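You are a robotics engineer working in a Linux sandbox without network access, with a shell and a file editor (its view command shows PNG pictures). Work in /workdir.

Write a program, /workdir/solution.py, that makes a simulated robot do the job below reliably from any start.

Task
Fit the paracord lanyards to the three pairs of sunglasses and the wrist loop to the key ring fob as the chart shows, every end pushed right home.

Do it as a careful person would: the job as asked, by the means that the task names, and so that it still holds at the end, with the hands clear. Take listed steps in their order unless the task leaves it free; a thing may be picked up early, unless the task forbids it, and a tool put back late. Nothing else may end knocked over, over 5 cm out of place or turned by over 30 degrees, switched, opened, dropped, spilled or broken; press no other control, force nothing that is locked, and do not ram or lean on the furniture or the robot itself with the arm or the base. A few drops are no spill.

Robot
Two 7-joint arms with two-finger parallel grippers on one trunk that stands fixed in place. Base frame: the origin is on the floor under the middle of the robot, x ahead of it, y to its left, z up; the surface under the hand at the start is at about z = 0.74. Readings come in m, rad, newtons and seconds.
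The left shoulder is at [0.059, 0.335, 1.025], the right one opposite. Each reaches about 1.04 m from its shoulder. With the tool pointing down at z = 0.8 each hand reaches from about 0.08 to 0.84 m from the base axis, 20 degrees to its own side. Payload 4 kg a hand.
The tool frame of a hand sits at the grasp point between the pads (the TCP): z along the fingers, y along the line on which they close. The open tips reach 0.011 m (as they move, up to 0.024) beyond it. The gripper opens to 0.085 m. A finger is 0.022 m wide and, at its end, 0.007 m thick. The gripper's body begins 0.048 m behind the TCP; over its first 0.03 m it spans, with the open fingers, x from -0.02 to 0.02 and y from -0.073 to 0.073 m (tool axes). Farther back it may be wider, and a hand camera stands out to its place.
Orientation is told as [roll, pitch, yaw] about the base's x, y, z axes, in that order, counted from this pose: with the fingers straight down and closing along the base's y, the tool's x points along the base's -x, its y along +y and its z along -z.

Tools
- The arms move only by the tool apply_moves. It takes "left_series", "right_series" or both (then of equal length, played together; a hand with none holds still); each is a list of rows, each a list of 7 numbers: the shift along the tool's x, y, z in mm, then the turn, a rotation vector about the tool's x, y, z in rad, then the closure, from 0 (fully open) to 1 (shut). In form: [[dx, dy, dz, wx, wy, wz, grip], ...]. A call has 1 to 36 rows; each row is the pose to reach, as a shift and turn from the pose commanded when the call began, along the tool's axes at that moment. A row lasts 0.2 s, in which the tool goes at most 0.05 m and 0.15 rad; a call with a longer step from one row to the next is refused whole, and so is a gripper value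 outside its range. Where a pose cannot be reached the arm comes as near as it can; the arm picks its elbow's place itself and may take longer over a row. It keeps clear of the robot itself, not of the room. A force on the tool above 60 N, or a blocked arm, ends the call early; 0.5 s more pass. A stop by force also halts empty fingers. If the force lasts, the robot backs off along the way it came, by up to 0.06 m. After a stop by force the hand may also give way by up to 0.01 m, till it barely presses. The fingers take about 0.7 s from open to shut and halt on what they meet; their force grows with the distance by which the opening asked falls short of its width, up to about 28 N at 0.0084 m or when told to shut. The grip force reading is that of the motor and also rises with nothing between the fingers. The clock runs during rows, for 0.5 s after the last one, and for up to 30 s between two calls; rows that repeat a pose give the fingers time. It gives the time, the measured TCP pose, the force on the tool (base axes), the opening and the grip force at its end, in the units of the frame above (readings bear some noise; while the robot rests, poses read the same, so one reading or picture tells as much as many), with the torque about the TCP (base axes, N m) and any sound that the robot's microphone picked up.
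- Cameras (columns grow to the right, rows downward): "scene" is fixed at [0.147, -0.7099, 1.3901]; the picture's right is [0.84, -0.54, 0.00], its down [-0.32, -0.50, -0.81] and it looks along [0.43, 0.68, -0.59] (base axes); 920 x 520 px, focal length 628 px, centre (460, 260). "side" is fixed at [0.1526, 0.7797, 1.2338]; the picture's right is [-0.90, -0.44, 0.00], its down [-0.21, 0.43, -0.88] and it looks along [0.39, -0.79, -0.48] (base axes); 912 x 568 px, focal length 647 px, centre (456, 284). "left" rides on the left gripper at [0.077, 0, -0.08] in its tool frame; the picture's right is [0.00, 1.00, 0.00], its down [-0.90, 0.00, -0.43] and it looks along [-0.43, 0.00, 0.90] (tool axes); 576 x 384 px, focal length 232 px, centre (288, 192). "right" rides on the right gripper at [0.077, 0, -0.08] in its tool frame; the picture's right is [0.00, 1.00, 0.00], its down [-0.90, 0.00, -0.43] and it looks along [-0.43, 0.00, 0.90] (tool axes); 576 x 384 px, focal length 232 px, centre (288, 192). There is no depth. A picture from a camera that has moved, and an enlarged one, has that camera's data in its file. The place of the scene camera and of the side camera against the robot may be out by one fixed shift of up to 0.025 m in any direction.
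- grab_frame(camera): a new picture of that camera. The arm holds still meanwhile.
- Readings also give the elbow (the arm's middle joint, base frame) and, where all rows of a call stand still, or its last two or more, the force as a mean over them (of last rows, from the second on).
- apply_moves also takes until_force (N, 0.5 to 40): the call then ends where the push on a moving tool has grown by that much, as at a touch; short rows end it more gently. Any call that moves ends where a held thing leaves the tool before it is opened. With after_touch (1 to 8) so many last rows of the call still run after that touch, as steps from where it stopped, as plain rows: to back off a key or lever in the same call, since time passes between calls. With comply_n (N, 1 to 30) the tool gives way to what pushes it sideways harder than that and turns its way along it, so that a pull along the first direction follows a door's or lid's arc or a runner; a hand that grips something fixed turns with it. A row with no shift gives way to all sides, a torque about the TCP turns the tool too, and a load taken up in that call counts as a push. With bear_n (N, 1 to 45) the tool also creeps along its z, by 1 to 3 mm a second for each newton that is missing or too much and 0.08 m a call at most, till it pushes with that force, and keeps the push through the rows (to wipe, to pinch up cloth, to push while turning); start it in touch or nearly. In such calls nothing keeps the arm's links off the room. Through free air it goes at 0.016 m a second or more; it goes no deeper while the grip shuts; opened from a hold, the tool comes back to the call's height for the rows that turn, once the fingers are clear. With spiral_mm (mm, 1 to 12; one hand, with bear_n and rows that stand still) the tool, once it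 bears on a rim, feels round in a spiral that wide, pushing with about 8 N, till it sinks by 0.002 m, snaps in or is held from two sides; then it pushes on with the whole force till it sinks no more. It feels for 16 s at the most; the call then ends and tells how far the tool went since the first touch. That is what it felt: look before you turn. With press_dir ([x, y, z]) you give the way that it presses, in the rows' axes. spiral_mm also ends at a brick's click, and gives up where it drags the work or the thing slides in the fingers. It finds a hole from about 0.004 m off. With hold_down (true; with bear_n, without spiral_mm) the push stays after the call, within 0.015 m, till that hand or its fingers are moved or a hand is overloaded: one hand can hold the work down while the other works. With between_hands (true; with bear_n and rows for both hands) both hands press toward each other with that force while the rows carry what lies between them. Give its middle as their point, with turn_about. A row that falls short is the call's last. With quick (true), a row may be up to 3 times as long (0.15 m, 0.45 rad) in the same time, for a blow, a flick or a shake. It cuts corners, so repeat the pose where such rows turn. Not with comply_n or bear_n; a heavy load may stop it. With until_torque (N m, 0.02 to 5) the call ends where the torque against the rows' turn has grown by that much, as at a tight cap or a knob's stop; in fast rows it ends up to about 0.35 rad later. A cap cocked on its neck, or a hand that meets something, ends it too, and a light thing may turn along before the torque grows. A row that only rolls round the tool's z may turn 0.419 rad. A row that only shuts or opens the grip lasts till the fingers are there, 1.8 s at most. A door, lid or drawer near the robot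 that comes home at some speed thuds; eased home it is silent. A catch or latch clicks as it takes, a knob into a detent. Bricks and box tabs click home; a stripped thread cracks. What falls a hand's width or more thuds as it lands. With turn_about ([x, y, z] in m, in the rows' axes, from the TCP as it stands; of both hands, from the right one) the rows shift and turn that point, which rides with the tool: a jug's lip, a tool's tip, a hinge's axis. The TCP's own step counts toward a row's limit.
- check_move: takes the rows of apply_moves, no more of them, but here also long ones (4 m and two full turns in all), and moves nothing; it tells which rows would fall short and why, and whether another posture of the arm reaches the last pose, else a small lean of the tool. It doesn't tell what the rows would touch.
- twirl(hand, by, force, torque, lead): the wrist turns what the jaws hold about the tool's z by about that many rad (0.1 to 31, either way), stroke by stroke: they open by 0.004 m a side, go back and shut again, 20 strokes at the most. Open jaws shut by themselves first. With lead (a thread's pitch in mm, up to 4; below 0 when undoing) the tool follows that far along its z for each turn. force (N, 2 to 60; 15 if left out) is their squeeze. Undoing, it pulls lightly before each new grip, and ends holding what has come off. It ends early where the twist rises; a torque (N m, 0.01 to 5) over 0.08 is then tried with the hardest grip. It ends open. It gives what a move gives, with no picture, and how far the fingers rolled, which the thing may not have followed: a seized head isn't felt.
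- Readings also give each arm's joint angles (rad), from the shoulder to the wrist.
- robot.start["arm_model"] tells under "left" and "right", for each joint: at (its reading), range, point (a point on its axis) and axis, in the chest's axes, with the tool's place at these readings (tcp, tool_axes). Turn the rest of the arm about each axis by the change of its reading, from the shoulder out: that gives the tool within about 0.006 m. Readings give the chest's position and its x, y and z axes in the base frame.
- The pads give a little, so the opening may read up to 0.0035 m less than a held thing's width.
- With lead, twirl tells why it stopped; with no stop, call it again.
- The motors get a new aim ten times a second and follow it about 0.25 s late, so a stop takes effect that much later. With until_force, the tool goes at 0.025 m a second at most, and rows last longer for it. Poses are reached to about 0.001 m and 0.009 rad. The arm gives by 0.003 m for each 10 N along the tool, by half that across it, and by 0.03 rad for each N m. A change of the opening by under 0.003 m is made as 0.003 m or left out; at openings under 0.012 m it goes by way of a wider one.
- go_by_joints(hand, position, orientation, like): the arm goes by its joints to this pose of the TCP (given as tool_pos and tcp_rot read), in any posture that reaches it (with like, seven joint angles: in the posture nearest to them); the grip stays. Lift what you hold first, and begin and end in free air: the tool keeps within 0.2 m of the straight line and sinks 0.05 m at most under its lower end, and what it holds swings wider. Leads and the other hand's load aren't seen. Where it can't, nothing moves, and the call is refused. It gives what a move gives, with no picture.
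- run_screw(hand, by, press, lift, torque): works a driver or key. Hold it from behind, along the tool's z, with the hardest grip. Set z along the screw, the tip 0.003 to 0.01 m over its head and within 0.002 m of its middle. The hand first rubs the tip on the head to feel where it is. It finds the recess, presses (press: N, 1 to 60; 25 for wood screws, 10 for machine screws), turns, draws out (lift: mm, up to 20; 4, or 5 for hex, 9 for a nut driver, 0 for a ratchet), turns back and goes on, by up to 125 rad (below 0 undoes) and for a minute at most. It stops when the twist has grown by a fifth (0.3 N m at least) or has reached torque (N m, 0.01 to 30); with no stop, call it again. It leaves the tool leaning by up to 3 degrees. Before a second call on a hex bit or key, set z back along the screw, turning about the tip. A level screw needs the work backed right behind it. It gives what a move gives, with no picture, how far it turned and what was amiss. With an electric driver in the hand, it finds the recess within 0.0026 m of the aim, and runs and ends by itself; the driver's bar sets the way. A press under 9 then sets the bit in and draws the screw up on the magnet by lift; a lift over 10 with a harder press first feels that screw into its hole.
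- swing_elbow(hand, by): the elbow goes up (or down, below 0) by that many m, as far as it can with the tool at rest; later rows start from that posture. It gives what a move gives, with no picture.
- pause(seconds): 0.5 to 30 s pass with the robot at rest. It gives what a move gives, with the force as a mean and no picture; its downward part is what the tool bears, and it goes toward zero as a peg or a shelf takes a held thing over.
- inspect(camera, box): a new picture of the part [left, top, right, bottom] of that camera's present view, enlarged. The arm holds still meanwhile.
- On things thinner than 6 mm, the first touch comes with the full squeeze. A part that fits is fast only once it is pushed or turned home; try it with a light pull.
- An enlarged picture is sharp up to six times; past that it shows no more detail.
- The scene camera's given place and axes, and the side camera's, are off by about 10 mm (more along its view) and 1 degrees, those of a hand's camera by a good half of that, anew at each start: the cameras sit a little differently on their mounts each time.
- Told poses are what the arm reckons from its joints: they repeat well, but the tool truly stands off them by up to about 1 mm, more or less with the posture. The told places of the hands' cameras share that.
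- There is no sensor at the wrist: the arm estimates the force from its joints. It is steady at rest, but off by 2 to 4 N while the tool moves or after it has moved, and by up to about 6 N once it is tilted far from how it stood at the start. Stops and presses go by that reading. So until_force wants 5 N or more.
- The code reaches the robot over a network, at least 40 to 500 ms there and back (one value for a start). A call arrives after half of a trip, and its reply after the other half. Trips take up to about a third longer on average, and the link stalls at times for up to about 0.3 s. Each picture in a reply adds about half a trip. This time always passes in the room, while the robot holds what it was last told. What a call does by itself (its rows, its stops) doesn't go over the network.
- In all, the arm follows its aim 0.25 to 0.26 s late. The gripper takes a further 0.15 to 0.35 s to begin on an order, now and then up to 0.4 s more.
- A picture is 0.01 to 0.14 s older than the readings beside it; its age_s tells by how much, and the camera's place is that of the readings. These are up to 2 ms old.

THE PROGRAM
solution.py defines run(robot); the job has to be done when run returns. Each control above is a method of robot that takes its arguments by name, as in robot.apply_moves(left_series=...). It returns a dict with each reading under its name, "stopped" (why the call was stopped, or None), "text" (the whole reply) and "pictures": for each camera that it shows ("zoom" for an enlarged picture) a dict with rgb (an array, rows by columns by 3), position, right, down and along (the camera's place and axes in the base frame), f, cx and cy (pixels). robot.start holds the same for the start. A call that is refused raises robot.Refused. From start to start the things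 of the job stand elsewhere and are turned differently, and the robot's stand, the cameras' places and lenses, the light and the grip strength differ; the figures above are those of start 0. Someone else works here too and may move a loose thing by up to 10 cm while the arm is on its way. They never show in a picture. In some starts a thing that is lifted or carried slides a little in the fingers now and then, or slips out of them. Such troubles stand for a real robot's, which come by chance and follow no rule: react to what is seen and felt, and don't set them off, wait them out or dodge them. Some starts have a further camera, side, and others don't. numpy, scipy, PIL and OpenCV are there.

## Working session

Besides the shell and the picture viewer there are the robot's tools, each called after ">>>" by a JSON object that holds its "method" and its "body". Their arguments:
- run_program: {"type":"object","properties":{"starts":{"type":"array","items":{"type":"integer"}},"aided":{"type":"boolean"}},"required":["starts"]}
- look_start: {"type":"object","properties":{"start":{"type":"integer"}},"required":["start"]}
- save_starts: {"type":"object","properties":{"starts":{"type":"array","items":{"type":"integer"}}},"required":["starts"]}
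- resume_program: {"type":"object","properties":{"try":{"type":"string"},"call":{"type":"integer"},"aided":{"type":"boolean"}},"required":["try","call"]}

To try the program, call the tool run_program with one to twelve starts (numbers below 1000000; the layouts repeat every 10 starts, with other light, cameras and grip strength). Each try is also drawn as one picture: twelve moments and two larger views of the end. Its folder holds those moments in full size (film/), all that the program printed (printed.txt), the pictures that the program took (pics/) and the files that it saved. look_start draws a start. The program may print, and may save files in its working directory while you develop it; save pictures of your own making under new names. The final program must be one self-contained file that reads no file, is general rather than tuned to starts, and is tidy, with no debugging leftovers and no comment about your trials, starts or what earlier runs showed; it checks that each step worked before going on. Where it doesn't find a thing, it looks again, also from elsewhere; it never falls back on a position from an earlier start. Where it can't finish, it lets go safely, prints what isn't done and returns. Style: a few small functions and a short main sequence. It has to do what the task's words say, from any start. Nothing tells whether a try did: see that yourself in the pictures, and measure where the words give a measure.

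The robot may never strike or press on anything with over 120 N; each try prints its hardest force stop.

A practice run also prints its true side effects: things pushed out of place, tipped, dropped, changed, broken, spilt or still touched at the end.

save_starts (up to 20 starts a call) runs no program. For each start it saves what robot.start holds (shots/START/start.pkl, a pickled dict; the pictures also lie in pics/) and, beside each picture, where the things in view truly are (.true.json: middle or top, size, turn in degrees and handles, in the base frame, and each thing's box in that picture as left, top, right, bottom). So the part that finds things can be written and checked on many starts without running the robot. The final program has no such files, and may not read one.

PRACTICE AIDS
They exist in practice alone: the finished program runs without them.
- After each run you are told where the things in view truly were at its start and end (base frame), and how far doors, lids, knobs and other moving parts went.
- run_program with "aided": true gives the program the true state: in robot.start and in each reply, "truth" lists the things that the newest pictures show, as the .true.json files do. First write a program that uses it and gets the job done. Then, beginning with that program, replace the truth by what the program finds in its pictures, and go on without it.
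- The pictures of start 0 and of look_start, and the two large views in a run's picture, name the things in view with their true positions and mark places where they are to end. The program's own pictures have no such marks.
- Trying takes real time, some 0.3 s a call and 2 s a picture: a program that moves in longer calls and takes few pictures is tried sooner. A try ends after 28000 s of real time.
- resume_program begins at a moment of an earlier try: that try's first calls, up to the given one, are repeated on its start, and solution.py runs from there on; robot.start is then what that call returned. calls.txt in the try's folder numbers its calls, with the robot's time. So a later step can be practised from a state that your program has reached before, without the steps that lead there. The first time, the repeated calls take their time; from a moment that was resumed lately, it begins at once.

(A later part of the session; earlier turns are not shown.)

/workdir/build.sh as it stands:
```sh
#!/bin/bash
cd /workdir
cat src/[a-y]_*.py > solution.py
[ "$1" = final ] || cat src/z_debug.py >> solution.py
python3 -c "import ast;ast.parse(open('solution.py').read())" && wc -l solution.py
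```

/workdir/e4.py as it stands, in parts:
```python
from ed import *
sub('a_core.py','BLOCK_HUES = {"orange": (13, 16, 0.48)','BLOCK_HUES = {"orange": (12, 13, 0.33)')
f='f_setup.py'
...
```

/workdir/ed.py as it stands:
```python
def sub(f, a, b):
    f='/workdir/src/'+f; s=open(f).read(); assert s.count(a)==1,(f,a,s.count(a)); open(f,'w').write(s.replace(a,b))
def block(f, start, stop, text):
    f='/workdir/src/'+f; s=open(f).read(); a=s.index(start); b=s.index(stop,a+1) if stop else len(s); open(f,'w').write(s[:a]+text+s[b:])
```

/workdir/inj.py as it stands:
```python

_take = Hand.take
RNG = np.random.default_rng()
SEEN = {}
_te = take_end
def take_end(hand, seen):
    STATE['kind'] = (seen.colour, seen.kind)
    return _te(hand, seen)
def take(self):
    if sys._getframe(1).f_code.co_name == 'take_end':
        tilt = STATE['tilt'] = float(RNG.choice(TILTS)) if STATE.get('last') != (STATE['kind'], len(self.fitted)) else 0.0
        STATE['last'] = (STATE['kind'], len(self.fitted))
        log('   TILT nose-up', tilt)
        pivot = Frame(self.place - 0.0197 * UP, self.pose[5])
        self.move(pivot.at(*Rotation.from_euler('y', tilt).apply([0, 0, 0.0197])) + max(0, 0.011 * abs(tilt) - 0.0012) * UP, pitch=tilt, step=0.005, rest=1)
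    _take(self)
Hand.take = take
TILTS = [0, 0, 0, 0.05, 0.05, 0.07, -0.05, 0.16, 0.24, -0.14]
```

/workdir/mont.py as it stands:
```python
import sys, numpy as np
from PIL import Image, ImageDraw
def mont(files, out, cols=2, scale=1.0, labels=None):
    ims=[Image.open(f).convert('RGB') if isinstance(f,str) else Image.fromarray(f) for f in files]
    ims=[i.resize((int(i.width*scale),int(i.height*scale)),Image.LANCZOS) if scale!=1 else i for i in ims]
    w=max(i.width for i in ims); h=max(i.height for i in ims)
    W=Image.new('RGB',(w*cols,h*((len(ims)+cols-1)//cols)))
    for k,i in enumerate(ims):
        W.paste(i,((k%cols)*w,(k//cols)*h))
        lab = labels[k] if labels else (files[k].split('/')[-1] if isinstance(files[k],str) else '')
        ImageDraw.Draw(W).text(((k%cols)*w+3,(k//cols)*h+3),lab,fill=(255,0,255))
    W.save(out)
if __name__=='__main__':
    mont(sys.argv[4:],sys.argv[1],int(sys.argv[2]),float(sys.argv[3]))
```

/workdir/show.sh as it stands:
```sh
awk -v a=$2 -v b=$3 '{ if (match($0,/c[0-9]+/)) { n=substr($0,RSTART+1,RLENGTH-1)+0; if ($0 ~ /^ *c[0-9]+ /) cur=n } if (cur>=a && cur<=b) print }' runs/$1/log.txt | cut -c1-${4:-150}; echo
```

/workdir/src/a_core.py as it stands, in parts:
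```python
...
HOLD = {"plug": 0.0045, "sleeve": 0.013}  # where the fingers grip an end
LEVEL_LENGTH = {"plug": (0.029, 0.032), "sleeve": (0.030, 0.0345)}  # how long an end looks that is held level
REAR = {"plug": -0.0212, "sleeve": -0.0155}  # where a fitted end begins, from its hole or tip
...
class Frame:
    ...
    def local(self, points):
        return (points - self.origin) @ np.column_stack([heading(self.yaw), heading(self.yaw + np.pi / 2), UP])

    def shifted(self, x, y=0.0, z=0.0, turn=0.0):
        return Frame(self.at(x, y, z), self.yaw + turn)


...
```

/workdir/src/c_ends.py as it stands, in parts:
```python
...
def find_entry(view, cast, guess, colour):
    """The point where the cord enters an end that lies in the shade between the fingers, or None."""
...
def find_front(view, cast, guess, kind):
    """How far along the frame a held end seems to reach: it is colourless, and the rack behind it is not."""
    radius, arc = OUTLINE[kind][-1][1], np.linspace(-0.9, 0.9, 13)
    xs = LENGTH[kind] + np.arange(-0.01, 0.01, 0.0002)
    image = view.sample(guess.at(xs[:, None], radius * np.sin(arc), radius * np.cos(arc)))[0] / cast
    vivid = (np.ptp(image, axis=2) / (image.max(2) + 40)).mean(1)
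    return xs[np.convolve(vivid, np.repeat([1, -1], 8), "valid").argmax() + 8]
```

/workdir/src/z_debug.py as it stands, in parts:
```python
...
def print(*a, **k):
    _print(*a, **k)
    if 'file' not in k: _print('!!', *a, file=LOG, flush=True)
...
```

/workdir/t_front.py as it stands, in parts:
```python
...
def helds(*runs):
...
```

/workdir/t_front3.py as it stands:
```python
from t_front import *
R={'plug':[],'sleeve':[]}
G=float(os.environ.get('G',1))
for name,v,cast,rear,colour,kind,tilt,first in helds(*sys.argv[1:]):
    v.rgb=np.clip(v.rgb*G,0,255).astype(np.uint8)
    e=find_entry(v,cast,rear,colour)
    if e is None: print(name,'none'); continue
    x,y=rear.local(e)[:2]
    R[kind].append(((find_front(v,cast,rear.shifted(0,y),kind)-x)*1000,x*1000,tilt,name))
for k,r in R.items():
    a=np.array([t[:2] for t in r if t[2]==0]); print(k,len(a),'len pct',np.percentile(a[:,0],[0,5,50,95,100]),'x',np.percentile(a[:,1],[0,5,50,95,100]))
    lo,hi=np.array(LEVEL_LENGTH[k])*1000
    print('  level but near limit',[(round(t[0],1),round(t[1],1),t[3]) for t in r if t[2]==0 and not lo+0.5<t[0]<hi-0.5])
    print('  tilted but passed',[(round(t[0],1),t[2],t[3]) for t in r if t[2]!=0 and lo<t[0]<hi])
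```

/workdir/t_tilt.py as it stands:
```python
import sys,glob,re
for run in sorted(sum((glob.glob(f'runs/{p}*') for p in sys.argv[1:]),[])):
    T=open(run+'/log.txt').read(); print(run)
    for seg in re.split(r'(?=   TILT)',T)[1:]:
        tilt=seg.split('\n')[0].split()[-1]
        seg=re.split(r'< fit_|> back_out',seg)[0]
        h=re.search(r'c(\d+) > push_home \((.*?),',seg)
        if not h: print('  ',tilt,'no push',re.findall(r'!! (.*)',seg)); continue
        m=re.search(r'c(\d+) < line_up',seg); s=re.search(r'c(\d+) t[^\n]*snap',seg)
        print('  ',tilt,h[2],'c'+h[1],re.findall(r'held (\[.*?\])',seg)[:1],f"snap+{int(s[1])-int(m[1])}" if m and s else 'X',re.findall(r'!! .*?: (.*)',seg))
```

View /workdir/v/m.png

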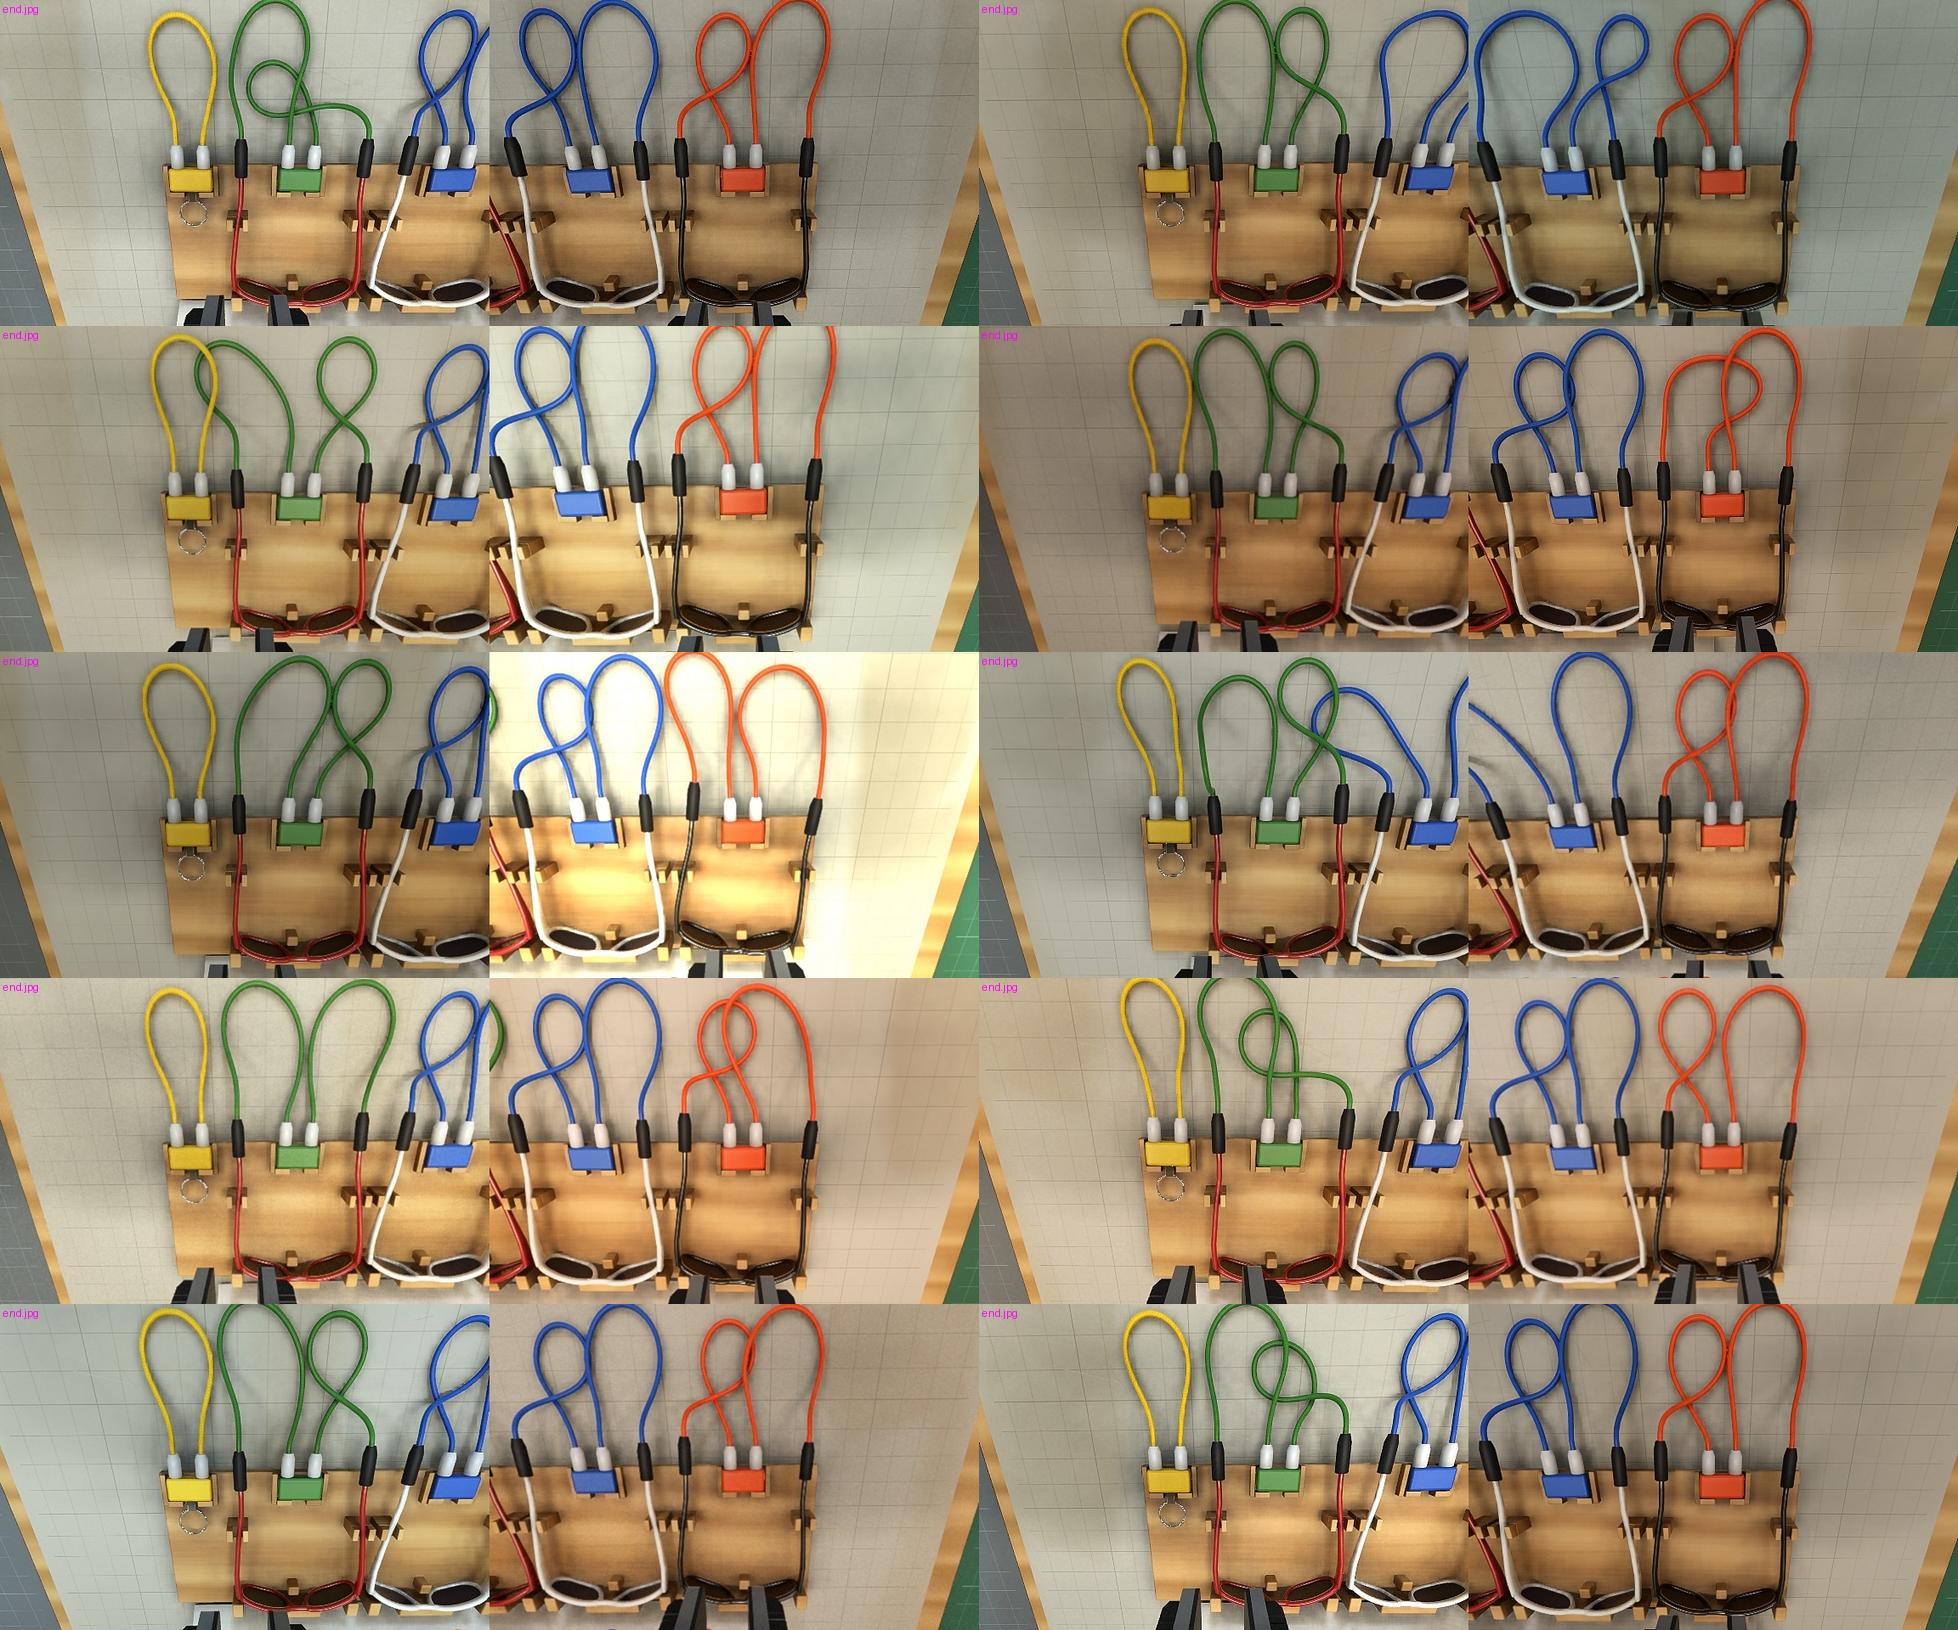

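```bash
cd /workdir && cat > t_front4.py <<'EOF'
from t_front import *
R={}
for name,v,cast,rear,colour,kind,tilt,first in helds(*sys.argv[1:]):
    e=find_entry(v,cast,rear,colour)
    if e is None or tilt: continue
    x,y=rear.local(e)[:2]
    R.setdefault((name[:3],'L' if colour in('blue','orange') else 'R'),{'plug':[],'sleeve':[]})[kind].append(f"{colour[0]}{(find_front(v,cast,rear.shifted(0,y),kind)-x)*1000:.1f}")
for k,r in R.items(): print(*k,' '.join(r['plug']).ljust(32),'|',' '.join(r['sleeve']))
EOF
python3 t_front4.py 053; grep -B8 -A3 '!! right hand: the end' runs/053_start227/log.txt | cut -c1-200
```

```text
220 L b31.4 b30.8 o30.8 o30.2          | b32.3 b32.3 o32.3 o33.5
220 R g31.1 g30.1 y30.0 y30.1          | g32.1 g32.2
221 L b29.4 b29.3 o29.6 o30.3          | b31.3 b32.1 o31.6 o32.2
221 R g29.9 g30.1 y29.9 y29.9          | g32.3 g32.5
222 L b31.6 b30.4 o30.1 o30.1          | b32.0 b31.7 o32.4 o32.6
222 R g29.9 g30.5 y30.3 y30.0          | g31.7 g32.1
223 L b30.7 b30.6 o30.8 o30.7          | b32.7 b32.5 o32.6 o32.3
223 R g30.7 g31.2 y30.5 y30.3          | g32.1 g33.3
224 L b29.7 b30.0 o30.2 o30.8          | b32.2 b32.2 o32.0 o32.0 o32.3
224 R g30.5 g30.1 y30.2 y29.8          | g32.2 g31.9
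225 L b32.2 b30.3 b30.6 o31.4 o31.1    | b33.7 b32.3 o31.8 o31.7
225 R g30.3 g30.3 y30.0 y29.8          | g32.3 g32.9 g33.2 g32.8
226 L b30.4 b29.6 o29.8 o29.8          | b31.5 b31.1 o31.4 o31.1
226 R g30.9 g30.3 g31.1 y30.6 y30.7    | g32.5 g32.3
227 L b29.3 b29.7 o29.8 o29.3          | b31.3 b31.3 o31.1 o31.7 o31.6
227 R g30.1 g30.1 y30.0 y30.1          | g31.7 g32.1 g32.1
228 L b30.1 b30.3 o30.5 o31.1          | b33.1 b31.9 o31.9 o32.4
228 R g31.6 g31.6 y30.7 y30.3          | g34.6 g32.7 g33.3
229 L b31.6 b30.0 o30.0 o30.6          | b32.0 b33.7 o32.4 o32.0
229 R g30.1 g30.2 y31.3 y30.2          | g32.6 g32.4
   c343 t560 move r [ -7.3 -86.8  58.7] err [26.8 -3.8  1.9] yaw-0.02 w11.9 F [-1.4  2.5 -0.6]  heard: snap stopped in row 27 (right hand): FORCE
c345 < fit_second_end left green sleeve
c345 > fit_first_end ((right green plug, right green sleeve))
survey [348, 350, 353] yp[ -84 -430]-168/1.00c0.00 gp[-112 -354]164/1.00c0.00 yp[ 160 -380]11/1.00c0.00X gs[ 147 -430]-16/0.98c0.00X
c356 < see_block F[   0.1 -148.7   28. ]0
c356 < see_socket F[   0.1 -161.2   20.3]0
c356 < landing_spot F[ -75.  -311.2    0. ]-90
   c361 t585 move r [-115.5 -354.1   24.9] err [0.3 0.2 0.8] yaw-3.43 w18.0 F [ 0.3  0.3 -0.2] 
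!! right hand: the end is not between the fingers
c362 > back_out ()
c368 > fit_first_end ((right green plug, right green sleeve))
survey [370, 372, 375] yp[ -31 -419]119/1.00c0.00 yp[  63 -375]155/1.00c0.00 gs[ 105 -418]33/0.97c0.11X
```

```bash
cd /workdir && python3 - <<'EOF'
from ed import *
sub('a_core.py','{"plug": (0.029, 0.032), "sleeve": (0.030, 0.0345)}','{"plug": (0.0284, 0.0324), "sleeve": (0.030, 0.035)}')
EOF
awk 'length>120' src/[a-y]_*.py; for r in runs/0{21,25,26,30,35,38,39,47,53}_*; do grep -H '!!' $r/log.txt 2>/dev/null | grep -v "All ends" | sed 's/runs.//; s/.log.txt:!!//' | uniq -c | head -4; done | cut -c1-140; grep -l "thud" runs/0[2-5]*/log.txt
```

```text
      4 021_start5 right hand: the sleeve did not snap home
      1 021_start5 Not done: too many tries
      1 021_start7 Not done: the blue block is not in sight
      1 025_start1 right hand: the plug did not snap home
      1 025_start4 left hand: the sleeve did not snap home
      1 025_start4 left hand: the cord is not between the fingers
      1 025_start4 left hand: the sleeve did not snap home
      1 025_start4 right hand: the sleeve did not snap home
      1 025_start8 left hand: the plug did not snap home
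      4 025_start8 left hand: the sleeve did not snap home
      1 026_start18 left hand: the sleeve did not snap home
      1 026_start18 right hand: the yellow block is not in sight
      2 026_start24 left hand: the orange block is not in sight
      1 026_start24 left hand: the orange plug is no longer where it lay
      1 026_start24 left hand: the orange block is not in sight
      2 026_start24 left hand: the orange plug is no longer where it lay
      1 026_start35 right hand: the cord is not between the fingers
      1 030_start107 right hand: the end is not between the fingers
      1 030_start107 right hand: the right green sleeve did not snap home
      7 030_start107 right hand: no cord lies where it can be taken
      1 030_start107 Not fitted: right green sleeve
      1 030_start111 right hand: the right green sleeve did not snap home
      1 030_start117 left hand: the right orange sleeve did not snap home
      6 030_start117 left hand: no cord lies where it can be taken
      1 030_start117 right hand: the end is not between the fingers
      1 030_start117 Not fitted: right orange sleeve, left orange plug, left orange sleeve
      1 030_start126 right hand: the end is not between the fingers
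      3 030_start129 left hand: the right blue sleeve did not snap home
      1 030_start129 left hand: no cord lies where it can be taken
      3 030_start129 left hand: the right blue sleeve did not snap home
      1 030_start129 left hand: no cord lies where it can be taken
      1 030_start132 left hand: the right orange sleeve did not snap home
      6 030_start132 left hand: no cord lies where it can be taken
      1 030_start132 Not fitted: right orange sleeve, left orange plug, left orange sleeve
      8 035_start104 right hand: no cord lies where it can be taken
      1 035_start104 Not fitted: left green sleeve, right green plug, right green sleeve
      1 035_start117 right hand: the end is not between the fingers
      8 035_start129 right hand: the rack is not in sight
      1 035_start129 Not fitted: left green sleeve, left green plug, right green plug, right green sleeve, left yellow plug, right yellow pl
      1 038_start101 DROP at [ -2.  265.7 290.4] move
      1 038_start101 left hand: the thing slipped out of the fingers
      1 038_start101 DROP at [  -6.6 -419.7  137.7] move
      1 038_start101 right hand: the thing slipped out of the fingers
      1 038_start104 DROP at [-57.   36.3 259.7] move
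      1 038_start104 left hand: the thing slipped out of the fingers
      1 038_start104 DROP at [-98.5 165.7  51.4] move
      1 038_start104 left hand: the thing slipped out of the fingers
      1 038_start129 DROP at [   9.2 -377.1   79. ] move
      1 038_start129 right hand: the thing slipped out of the fingers
      2 039_start205 right hand: the left yellow plug did not snap home
      1 039_start205 right hand: the yellow block is not in sight
      1 039_start205 right hand: the yellow block does not go into its cradle
      1 039_start205 right hand: the yellow block is not in sight
      1 039_start207 right hand: the end is not between the fingers
      1 047_start216 left hand: the right blue plug did not snap home
      8 047_start216 left hand: the blue block is not in sight
      1 047_start216 left hand: something is in the way at the orange sleeve
      1 047_start216 left hand: the cord is not between the fingers
      1 047_start217 right hand: the end is not between the fingers
      1 047_start219 right hand: the end is not between the fingers
      1 053_start225 left hand: the right blue plug has slid in the fingers
      1 053_start226 right hand: the left green plug has slid in the fingers
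      1 053_start227 right hand: the end is not between the fingers
      1 053_start228 right hand: the left green sleeve has slid in the fingers
runs/038_start101/log.txt
runs/038_start104/log.txt
```

```bash
cd /workdir && cat slip.py; sed -i 's/^TILTS = .*/TILTS = [0.08, 0.09, 0.1, 0.12, -0.08, -0.1]/' inj.py; ./build.sh; cat inj.py >> solution.py; echo 'LEVEL_LENGTH = {"plug": (0.02, 0.04), "sleeve": (0.02, 0.04)}' >> solution.py
```

```text
# test only: drop what is held, now and then
import random
_play2 = Hand.play
RNG = {}
def play(self, poses, **o):
    r = RNG.setdefault('r', random.Random(int(self.first_pose[:3].sum() * 1e5) + 1))
    carrying = self.rack and self.opening == 0 and self.read('width') > 0.0015 and len(poses) > 2 and self.rack.local(poses[len(poses) // 2][:3])[2] > 0.064
    if carrying and r.random() < (0.035 if RNG.get('n', 0) < 7 else 0) * (3 if sys._getframe(2).f_code.co_name == 'line_up' else 1):
        RNG['n'] = RNG.get('n', 0) + 1
        _play2(self, poses[:r.randint(1, len(poses) - 1)])
        log('!! DROP at', loc(self, self.place), sys._getframe(2).f_code.co_name)
        self.opening = OPEN; _play2(self, [self.pose]); self.opening = 0; _play2(self, [self.pose])
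        raise Trouble('the thing slipped out of the fingers')
    return _play2(self, poses, **o)
Hand.play = play
1234 solution.py
```

>>> {"method": "run_program", "body": {"starts": [202,206,208]}}

```text
start 202: the program ran to its end; ended at 2352 s after 1542 calls; force stops 0; side effects: none; picture: runs/054_start202/film.png
truly, at the start (base frame, m): orange lanyard cord middle [0.556, 0.392, 0.743]; orange cord sleeve middle [0.707, 0.383, 0.746], turned -92.0 degrees; orange cord plug middle [0.407, 0.395, 0.746], turned -92.0 degrees; orange lanyard cord middle [0.633, 0.244, 0.743]; orange cord plug middle [0.484, 0.246, 0.746], turned -91.0 degrees; orange cord sleeve middle [0.784, 0.241, 0.746], turned -91.0 degrees; blue lanyard cord middle [0.555, 0.335, 0.743]; blue cord sleeve middle [0.704, 0.313, 0.746], turned -99.0 degrees; blue cord plug middle [0.408, 0.359, 0.746], turned -99.0 degrees; blue lanyard cord middle [0.623, 0.275, 0.743]; blue cord plug middle [0.474, 0.274, 0.746], turned -90.0 degrees; blue cord sleeve middle [0.773, 0.275, 0.746], turned -90.0 degrees; green lanyard cord middle [0.599, -0.287, 0.743]; green cord sleeve middle [0.75, -0.294, 0.746], turned -93.0 degrees; green cord plug middle [0.45, -0.279, 0.746], turned -93.0 degrees; green lanyard cord middle [0.541, -0.315, 0.743]
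truly, at the end (base frame, m): orange lanyard cord middle [0.448, 0.207, 0.751]; orange cord sleeve middle [0.52, 0.223, 0.779], turned 179.0 degrees; orange cord plug middle [0.521, 0.173, 0.76], turned 90.0 degrees; orange lanyard cord middle [0.452, 0.137, 0.751]; orange cord plug middle [0.521, 0.148, 0.76], turned 90.0 degrees; orange cord sleeve middle [0.51, 0.112, 0.78], turned 101.0 degrees; blue lanyard cord middle [0.446, 0.05, 0.752]; blue cord sleeve middle [0.518, 0.072, 0.78], turned -12.0 degrees; blue cord plug middle [0.52, 0.025, 0.76], turned 91.0 degrees; blue lanyard cord middle [0.456, -0.007, 0.75]; blue cord plug middle [0.521, 0.0, 0.76], turned 91.0 degrees; blue cord sleeve middle [0.512, -0.04, 0.78], turned -90.0 degrees; green lanyard cord middle [0.451, -0.196, 0.749]; green cord sleeve middle [0.51, -0.085, 0.78], turned 92.0 degrees; green cord plug middle [0.391, -0.317, 0.748], turned -78.0 degrees; green lanyard cord middle [0.446, -0.268, 0.751]
right hand: the right green plug did not snap home
right hand: the green block does not go into its cradle
right hand: the green block does not go into its cradle
right hand: the green block does not go into its cradle
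right hand: the green block does not go into its cradle
right hand: the green block does not go into its cradle
right hand: the green block does not go into its cradle
right hand: the green block does not go into its cradle
right hand: the green block does not go into its cradle
Not fitted: right green plug

start 206: the program ran to its end; ended at 2109 s after 1135 calls; force stops 0; side effects: joiner blue tipped; picture: runs/054_start206/film.png
truly, at the start (base frame, m): orange lanyard cord middle [0.736, 0.337, 0.743]; orange cord sleeve middle [0.887, 0.332, 0.746], turned -91.0 degrees; orange cord plug middle [0.587, 0.337, 0.746], turned -91.0 degrees; orange lanyard cord middle [0.665, 0.403, 0.743]; orange cord plug middle [0.516, 0.402, 0.746], turned -90.0 degrees; orange cord sleeve middle [0.816, 0.403, 0.746], turned -90.0 degrees; blue lanyard cord middle [0.612, 0.378, 0.743]; blue cord sleeve middle [0.762, 0.365, 0.746], turned -96.0 degrees; blue cord plug middle [0.464, 0.395, 0.746], turned -96.0 degrees; blue lanyard cord middle [0.67, 0.311, 0.743]; blue cord plug middle [0.521, 0.315, 0.746], turned -92.0 degrees; blue cord sleeve middle [0.82, 0.304, 0.746], turned -92.0 degrees; green lanyard cord middle [0.657, -0.299, 0.743]; green cord sleeve middle [0.797, -0.352, 0.746], turned -111.0 degrees; green cord plug middle [0.518, -0.245, 0.746], turned -111.0 degrees; green lanyard cord middle [0.676, -0.301, 0.743]
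truly, at the end (base frame, m): orange lanyard cord middle [0.5, 0.182, 0.753]; orange cord sleeve middle [0.562, 0.158, 0.779], turned 142.0 degrees; orange cord plug middle [0.571, 0.198, 0.76], turned 91.0 degrees; orange lanyard cord middle [0.495, 0.246, 0.753]; orange cord plug middle [0.571, 0.223, 0.76], turned 91.0 degrees; orange cord sleeve middle [0.568, 0.269, 0.779], turned -150.0 degrees; blue lanyard cord middle [0.499, 0.2, 0.743]; blue cord sleeve middle [0.512, 0.255, 0.746], turned 13.0 degrees; blue cord plug middle [0.484, 0.296, 0.746], turned 178.0 degrees; blue lanyard cord middle [0.498, 0.03, 0.75]; blue cord plug middle [0.561, 0.099, 0.748], turned -8.0 degrees; blue cord sleeve middle [0.559, 0.014, 0.78], turned -106.0 degrees; green lanyard cord middle [0.657, -0.299, 0.743]; green cord sleeve middle [0.797, -0.352, 0.746], turned -111.0 degrees; green cord plug middle [0.518, -0.245, 0.746], turned -111.0 degrees; green lanyard cord middle [0.676, -0.301, 0.743]
left hand: the left blue plug did not snap home
left hand: something is in the way of the left blue sleeve
left hand: the blue block does not go into its cradle
left hand: the blue block does not go into its cradle
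left hand: the blue block does not go into its cradle
left hand: the blue block does not go into its cradle
left hand: the blue block does not go into its cradle
left hand: the blue block does not go into its cradle
left hand: the left orange plug did not snap home
right hand: the blocks do not stand as they should
right hand: the blocks do not stand as they should
right hand: the blocks do not stand as they should
right hand: the blocks do not stand as they should
right hand: the blocks do not stand as they should
right hand: the blocks do not stand as they should
right hand: the blocks do not stand as they should
right hand: the blocks do not stand as they should
Not fitted: left blue plug, left blue sleeve, left green sleeve, left green plug, right green plug, right green sleeve, left yellow plug, right yellow plug

start 208: the program ran to its end; ended at 1013 s after 598 calls; force stops 0; side effects: none; picture: runs/054_start208/film.png
truly, at the start (base frame, m): orange lanyard cord middle [0.692, 0.412, 0.748]; orange cord sleeve middle [0.794, 0.306, 0.749], turned 22.0 degrees; orange cord plug middle [0.566, 0.485, 0.746], turned -100.0 degrees; orange lanyard cord middle [0.773, 0.461, 0.743]; orange cord plug middle [0.627, 0.449, 0.746], turned -85.0 degrees; orange cord sleeve middle [0.918, 0.482, 0.746], turned -84.0 degrees; blue lanyard cord middle [0.645, 0.422, 0.743]; blue cord sleeve middle [0.795, 0.412, 0.746], turned -94.0 degrees; blue cord plug middle [0.497, 0.434, 0.746], turned -94.0 degrees; blue lanyard cord middle [0.73, 0.376, 0.743]; blue cord plug middle [0.581, 0.377, 0.746], turned -91.0 degrees; blue cord sleeve middle [0.881, 0.374, 0.746], turned -91.0 degrees; green lanyard cord middle [0.678, -0.19, 0.743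]; green cord sleeve middle [0.829, -0.196, 0.746], turned -92.0 degrees; green cord plug middle [0.53, -0.183, 0.746], turned -92.0 degrees; green lanyard cord middle [0.708, -0.266, 0.744]
truly, at the end (base frame, m): orange lanyard cord middle [0.549, 0.238, 0.751]; orange cord sleeve middle [0.609, 0.212, 0.78], turned 61.0 degrees; orange cord plug middle [0.621, 0.249, 0.76], turned 90.0 degrees; orange lanyard cord middle [0.549, 0.307, 0.751]; orange cord plug middle [0.621, 0.274, 0.76], turned 90.0 degrees; orange cord sleeve middle [0.621, 0.324, 0.779], turned 169.0 degrees; blue lanyard cord middle [0.546, 0.149, 0.752]; blue cord sleeve middle [0.617, 0.17, 0.78], turned 60.0 degrees; blue cord plug middle [0.621, 0.125, 0.76], turned 91.0 degrees; blue lanyard cord middle [0.554, 0.09, 0.751]; blue cord plug middle [0.621, 0.1, 0.76], turned 92.0 degrees; blue cord sleeve middle [0.613, 0.059, 0.78], turned -92.0 degrees; green lanyard cord middle [0.547, 0.011, 0.752]; green cord sleeve middle [0.616, 0.023, 0.779], turned 62.0 degrees; green cord plug middle [0.621, -0.022, 0.76], turned 90.0 degrees; green lanyard cord middle [0.544, -0.071, 0.752]
right hand: the left green plug did not snap home
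right hand: the right green plug did not snap home
All ends are home.
```

```bash
cd /workdir && python3 t_tilt.py 054;  python3 t_front3.py 054 | sed 's/np.float64//g'
```

```text
runs/054_start202
   0.09 right blue plug c55 ['[ 0.7 -0.8]'] snap+4 []
   -0.08 right blue sleeve c76 ['[ 1.6 -0.7]'] snap+1 []
   0.09 left blue plug c109 ['[ 2.1 -0.5]'] snap+10 []
   -0.1 left blue sleeve c137 ['[ 1.9 -0.7]'] snap+25 []
   -0.08 right orange plug c194 ['[ 0.5 -0.5]'] snap+4 []
   0.09 right orange sleeve c215 ['[ 0.  -0.4]'] snap+1 []
   -0.1 left orange plug c248 ['[ 1.7 -0.8]'] snap+13 []
   0.1 left orange sleeve c279 ['[-0.8 -0.4]'] snap+9 []
   0.09 left green plug c346 ['[1.9 0.1]'] snap+4 []
   0.12 left green sleeve c371 ['[-1.3  0.1]'] snap+1 []
   0.08 right green plug c404 ['[-0.9  0.1]'] X ['the right green plug did not snap home']
   0.1 right green sleeve c460 ['[-0.9  0. ]'] snap+1 []
   -0.08 left yellow plug c1477 ['[1.  0.1]'] snap+4 []
   -0.1 right yellow plug c1514 ['[ 1.2 -0. ]'] snap+12 []
runs/054_start206
   -0.1 right blue plug c55 ['[ 2.1 -0.3]'] snap+12 []
   -0.08 right blue sleeve c84 ['[ 0.1 -0.2]'] snap+9 []
   0.09 left blue plug c126 ['[ 0.8 -0.1]'] X ['the left blue plug did not snap home']
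   -0.08 left blue sleeve c178 ['[ 0.2 -0.2]'] X ['something is in the way of the left blue sleeve']
   0.12 right orange plug c763 ['[ 1.2 -0.2]'] snap+4 []
   0.12 right orange sleeve c784 ['[-0.3 -0. ]'] snap+1 []
   0.12 left orange plug c817 ['[ 2.1 -0.1]'] X ['the left orange plug did not snap home']
   0.0 left orange plug c895 ['[ 1.  -0.2]'] snap+4 []
   0.1 left orange sleeve c916 ['[-1.1 -0. ]'] snap+1 []
runs/054_start208
   0.08 right blue plug c55 ['[ 1.8 -1.4]'] snap+4 []
   0.1 right blue sleeve c76 ['[ 0.5 -1.5]'] snap+1 []
   -0.1 left blue plug c109 ['[ 2.4 -1.4]'] snap+4 []
   -0.08 left blue sleeve c130 ['[ 1.8 -1.3]'] snap+9 []
   -0.08 right orange plug c171 ['[ 2.2 -1.1]'] snap+12 []
   -0.1 right orange sleeve c200 ['[ 2.4 -0.8]'] snap+1 []
   -0.08 left orange plug c233 ['[ 2.  -1.5]'] snap+4 []
   0.12 left orange sleeve c254 ['[ 0.3 -1.2]'] snap+9 []
   0.09 left green plug c321 ['[0.3 1. ]'] X ['the left green plug did not snap home']
   0.12 left green sleeve c393 ['[-0.5  0.8]'] snap+1 []
   0.08 left green plug c411 ['[1.3 0.9]'] snap+4 []
   0.1 right green plug c447 ['[1.3 1.3]'] X ['the right green plug did not snap home']
   0.0 right green plug c505 ['[-0.7  1. ]'] snap+4 []
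   0.09 right green sleeve c526 ['[0.1 0.6]'] snap+1 []
   0.08 left yellow plug c557 ['[1.3 1. ]'] snap+4 []
   -0.1 right yellow plug c578 ['[1.6 0.8]'] snap+4 []
plug 2 len pct [30.  30.  30.2 30.3 30.4] x [-0.8 -0.7  0.1  0.9  1. ]
  level but near limit []
  tilted but passed [((28.5), -0.08, '202:196'), ((32.3), 0.09, '202:348'), ((31.8), 0.09, '206:128'), ((31.8), 0.08, '208:57'), ((32.1), 0.08, '208:559')]Traceback (most recent call last):
  File "/workdir/t_front3.py", line 11, in <module>
    a=np.array([t[:2] for t in r if t[2]==0]); print(k,len(a),'len pct',np.percentile(a[:,0],[0,5,50,95,100]),'x',np.percentile(a[:,1],[0,5,50,95,100]))
                                                                                      ~^^^^^
IndexError: too many indices for array: array is 1-dimensional, but 2 were indexed
```

```bash
cd /workdir && ./show.sh 054_start206 126 148; ./show.sh 054_start202 404 426; ./show.sh 054_start208 321 360 | tail -16; ./show.sh 054_start202 109 123;  ./show.sh 054_start208 447 470 | tail -14; python3 mont.py v/m.png 2 1 runs/054_start206/end.jpg runs/054_start202/end.jpg
```

```text
c126 > push_home (left blue plug, F[-0.1 12.7 20.3]0, 20.1)
   held [ 0.8 -0.1] h20.1
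   c129 t250 move l [-32.2  13.1  39.7] err [-0.3 -0.4  0.7] yaw-0.00 w12.0 F [-0.1 -1.2  0.2] 
c129 < line_up F[-32.5  12.7  40.4]0
   c131 t254 move l [-23.3  12.2  38.5] err [1.8 0.5 1.9] yaw-0.00 w12.0 F [-4.4 -1.7  0.8] 
   c132 t256 move l [-21.4  12.3  38.7] err [5.9 0.4 2.9] yaw-0.00 w12.0 F [-9.5 -1.3  0.3] 
   c133 t258 move l [-19.8  12.   37.9] err [54.3  0.7  3.7] yaw-0.00 w12.0 F [-0.8 -0.6  1. ]  stopped in row 7 (left hand): FORCE
   c134 t263 move l [-19.   11.7  35.9] err [12.2  0.3  2. ] yaw-0.00 w12.0 F [-19.3   2.5   4.4] 
   c135 t264 move l [-17.8  11.8  36.3] err [11.9  0.2  2.6] yaw-0.00 w12.0 F [-18.5   0.9   2.7] 
   c136 t266 move l [-16.4  11.5  36.8] err [11.5  0.5  3. ] yaw-0.00 w12.0 F [-17.    1.6  -0.1] 
   c137 t268 move l [-18.2  11.7  34.8] err [11.4  0.3  3.1] yaw-0.00 w12.0 F [-18.6   1.3   0.1] 
   c138 t269 move l [-19.1  11.9  33.6] err [11.4  0.1  3.3] yaw-0.00 w12.0 F [-16.9   0.5   3. ] 
   c139 t271 move l [-19.9  11.6  32.4] err [11.4  0.4  3.4] yaw-0.00 w12.0 F [-17.1   2.4   1.9] 
   c140 t273 move l [-18.2  11.9  33.9] err [11.4  0.1  4. ] yaw-0.00 w12.0 F [-16.8   2.2  -0.1] 
!! left hand: the left blue plug did not snap home
c142 > back_out ()
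   c147 t291 move l [-102.4  330.2   25.7] err [-0.4  0.  -0.1] yaw3.04 w12.0 F [ 0.1 -0.5  1.2] 

c404 > push_home (right green plug, F[  -0.4 -160.2   20.3]0, 19.7)
   held [-0.9  0.1] h19.7
   c407 t684 move r [ -30.8 -160.5   40. ] err [-0.1  0.2  0. ] yaw-0.00 w12.0 F [-1.   0.1  1.2] 
c407 < line_up F[ -30.9 -160.3   40. ]0
   c409 t687 move r [ -23.5 -160.4   38.6] err [3.6 0.1 1.4] yaw-0.00 w12.0 F [-7.6 -0.6  0.7] 
   c410 t690 move r [ -23.  -160.5   38.5] err [9.1 0.2 2.7] yaw-0.00 w12.0 F [-15.2  -0.7   1.1] 
   c413 t694 move r [ -22.2 -160.1   37.4] err [ 2.3 -0.2  1.1] yaw-0.00 w12.0 F [-3.3  0.1  0.9] 
   c414 t697 move r [ -20.4 -160.4   37.3] err [6.5 0.1 2.4] yaw-0.00 w12.0 F [-11.    0.5   1.8] 
   c415 t699 move r [ -19.6 -160.2   37.9] err [55.7 -0.1  1.8] yaw0.00 w12.0 F [-1.7  0.3  0.8]  stopped in row 6 (right hand): FORCE
   c416 t702 move r [ -19.  -160.2   37.6] err [12.4 -0.   0.3] yaw0.00 w12.0 F [-22.9  -0.4   2.8] 
   c417 t704 move r [ -17.7 -160.2   38.4] err [12.  -0.   0.4] yaw0.00 w12.0 F [-20.4  -0.7   1.4] 
   c418 t705 move r [ -16.7 -159.9   39.2] err [12.  -0.3  0.5] yaw0.00 w12.0 F [-21.7  -0.7   2.1] 
   c419 t707 move r [ -18.2 -159.9   36.8] err [11.6 -0.3  1.1] yaw0.00 w12.0 F [-19.5  -1.3   1.2] 
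   c420 t708 move r [ -19.1 -160.    35.7] err [11.6 -0.2  1.2] yaw0.00 w12.0 F [-18.8   0.3  -1.8] 
   c421 t710 move r [ -19.8 -160.1   34.2] err [11.5 -0.1  1.7] yaw0.00 w12.0 F [-20.1  -0.8  -1.7] 
   c422 t711 move r [ -18.  -159.8   36.4] err [11.4 -0.4  1.5] yaw0.00 w12.0 F [-18.3   0.3  -2.2] 
!! right hand: the right green plug did not snap home
c424 > back_out ()

   c339 t572 move r [ -23.3 -133.8   39.6] err [ 8.9 -1.1  1.7] yaw0.01 w12.0 F [-13.5  -1.    1.1] 
   c342 t576 move r [ -23.5 -137.1   39.4] err [ 3.1 -0.8  0.7] yaw0.01 w12.0 F [-5.6 -3.3  2.5] 
   c343 t579 move r [ -23.3 -136.7   39. ] err [ 8.9 -1.2  2.3] yaw0.01 w12.0 F [-13.7  -4.3   2. ] 
   c346 t583 move r [ -23.  -135.7   36.7] err [ 2.6 -0.7  0.4] yaw0.01 w12.0 F [-3.5  0.5  2.2] 
   c347 t586 move r [ -21.2 -135.3   35.1] err [ 6.8 -1.   3.2] yaw0.01 w12.0 F [-8.8 -1.8 -0.1] 
   c348 t588 move r [ -21.  -135.2   34. ] err [56.6 -1.1  4.3] yaw0.02 w12.0 F [-3.  -0.7  0.6]  stopped in row 5 (right hand): FORCE
   c349 t591 move r [ -18.4 -134.9   30.1] err [10.4 -0.3  3.9] yaw0.02 w12.0 F [-18.5  -3.5   1.7] 
   c350 t592 move r [ -17.5 -135.1   31.1] err [10.2 -0.1  4. ] yaw0.02 w12.0 F [-18.1  -4.9  -1.4] 
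   c351 t594 move r [ -16.7 -135.1   31.8] err [10.2 -0.1  4.3] yaw0.02 w12.0 F [-17.3  -4.6  -3.4] 
   c352 t596 move r [ -17.8 -134.7   29.5] err [ 9.8 -0.5  4.5] yaw0.02 w12.0 F [-15.7  -3.1  -1.4] 
   c353 t597 move r [ -18.3 -134.8   28.8] err [ 9.6 -0.4  4.1] yaw0.02 w12.0 F [-15.2  -2.8  -1.1] 
   c354 t598 move r [ -18.7 -134.9   27.5] err [ 9.4 -0.3  4.3] yaw0.02 w12.0 F [-16.1  -3.5  -0.2] 
   c355 t600 move r [ -17.5 -134.9   29.7] err [ 9.5 -0.3  4.3] yaw0.02 w12.0 F [-16.9  -4.3  -0.8] 
!! right hand: the left green plug did not snap home
c357 > back_out ()

c109 > push_home (left blue plug, F[-0.1 13.9 20.3]0, 20.0)
   held [ 2.1 -0.5] h20.0
   c112 t187 move l [-33.8  14.8  39.9] err [ 0.1 -0.5  0.4] yaw-0.00 w12.0 F [-1.2 -0.1  1.1] 
c112 < line_up F[-33.7  14.4  40.3]0
   c115 t192 move l [-24.3  14.4  40. ] err [ 7.6 -0.   1.5] yaw-0.00 w12.0 F [-13.7   2.7   2.1] 
   c119 t200 move l [-21.   14.3  37.8] err [4.3 0.1 2.2] yaw-0.00 w12.0 F [-9.8  2.8  1.2] 
   c120 t201 move l [-19.9  14.2  39. ] err [53.2  0.2  1. ] yaw-0.01 w12.0 F [-3.2  1.   1.9]  stopped in row 6 (left hand): FORCE
   c121 t205 move l [-18.9  13.7  38.1] err [12.   0.5  0.9] yaw-0.01 w12.0 F [-21.6   3.2   4.7] 
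   c122 t207 move l [-14.5  13.7  38.9] err [8.6 0.5 1.1] yaw-0.01 w12.0 F [-14.7   1.1   1.3]  heard: snap

   c452 t765 move r [ -25.6 -162.    38.6] err [ 3.7 -0.3  0.5] yaw0.01 w12.0 F [-7.8 -0.5  2.3] 
   c453 t768 move r [ -24.8 -161.5   37.7] err [ 8.9 -0.8  2.6] yaw0.01 w12.0 F [-15.3  -2.5   1.7] 
   c457 t775 move r [ -22.5 -161.2   35.2] err [ 6.6 -1.1  3.6] yaw0.01 w12.0 F [-11.8  -2.8   0.4] 
   c458 t776 move r [ -21.3 -160.9   34.8] err [55.4 -1.4  4. ] yaw0.01 w12.0 F [-1.7 -2.4  0.4]  stopped in row 5 (right hand): FORCE
   c459 t780 move r [ -19.7 -160.2   32.5] err [11.4 -0.7  2.3] yaw0.01 w12.0 F [-21.   -3.8   3.1] 
   c460 t781 move r [ -18.5 -160.1   32.8] err [10.9 -0.8  3. ] yaw0.01 w12.0 F [-20.8  -6.    0.8] 
   c461 t783 move r [ -17.6 -160.3   33.4] err [10.8 -0.6  3.4] yaw0.01 w12.0 F [-19.7  -3.7  -0.7] 
   c462 t784 move r [ -19.  -160.2   31.3] err [10.7 -0.7  3.5] yaw0.01 w12.0 F [-16.8  -4.9   0.5] 
   c463 t786 move r [ -19.6 -160.1   30.3] err [10.6 -0.8  3.4] yaw0.01 w12.0 F [-18.   -6.8  -0.6] 
   c464 t787 move r [ -20.2 -160.3   29. ] err [10.6 -0.6  3.6] yaw0.01 w12.0 F [-18.   -3.5  -0.5] 
   c465 t789 move r [ -19.3 -160.1   30.3] err [11.  -0.8  4.5] yaw0.01 w12.0 F [-18.7  -4.1   0.6] 
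!! right hand: the right green plug did not snap home
c467 > back_out ()
```

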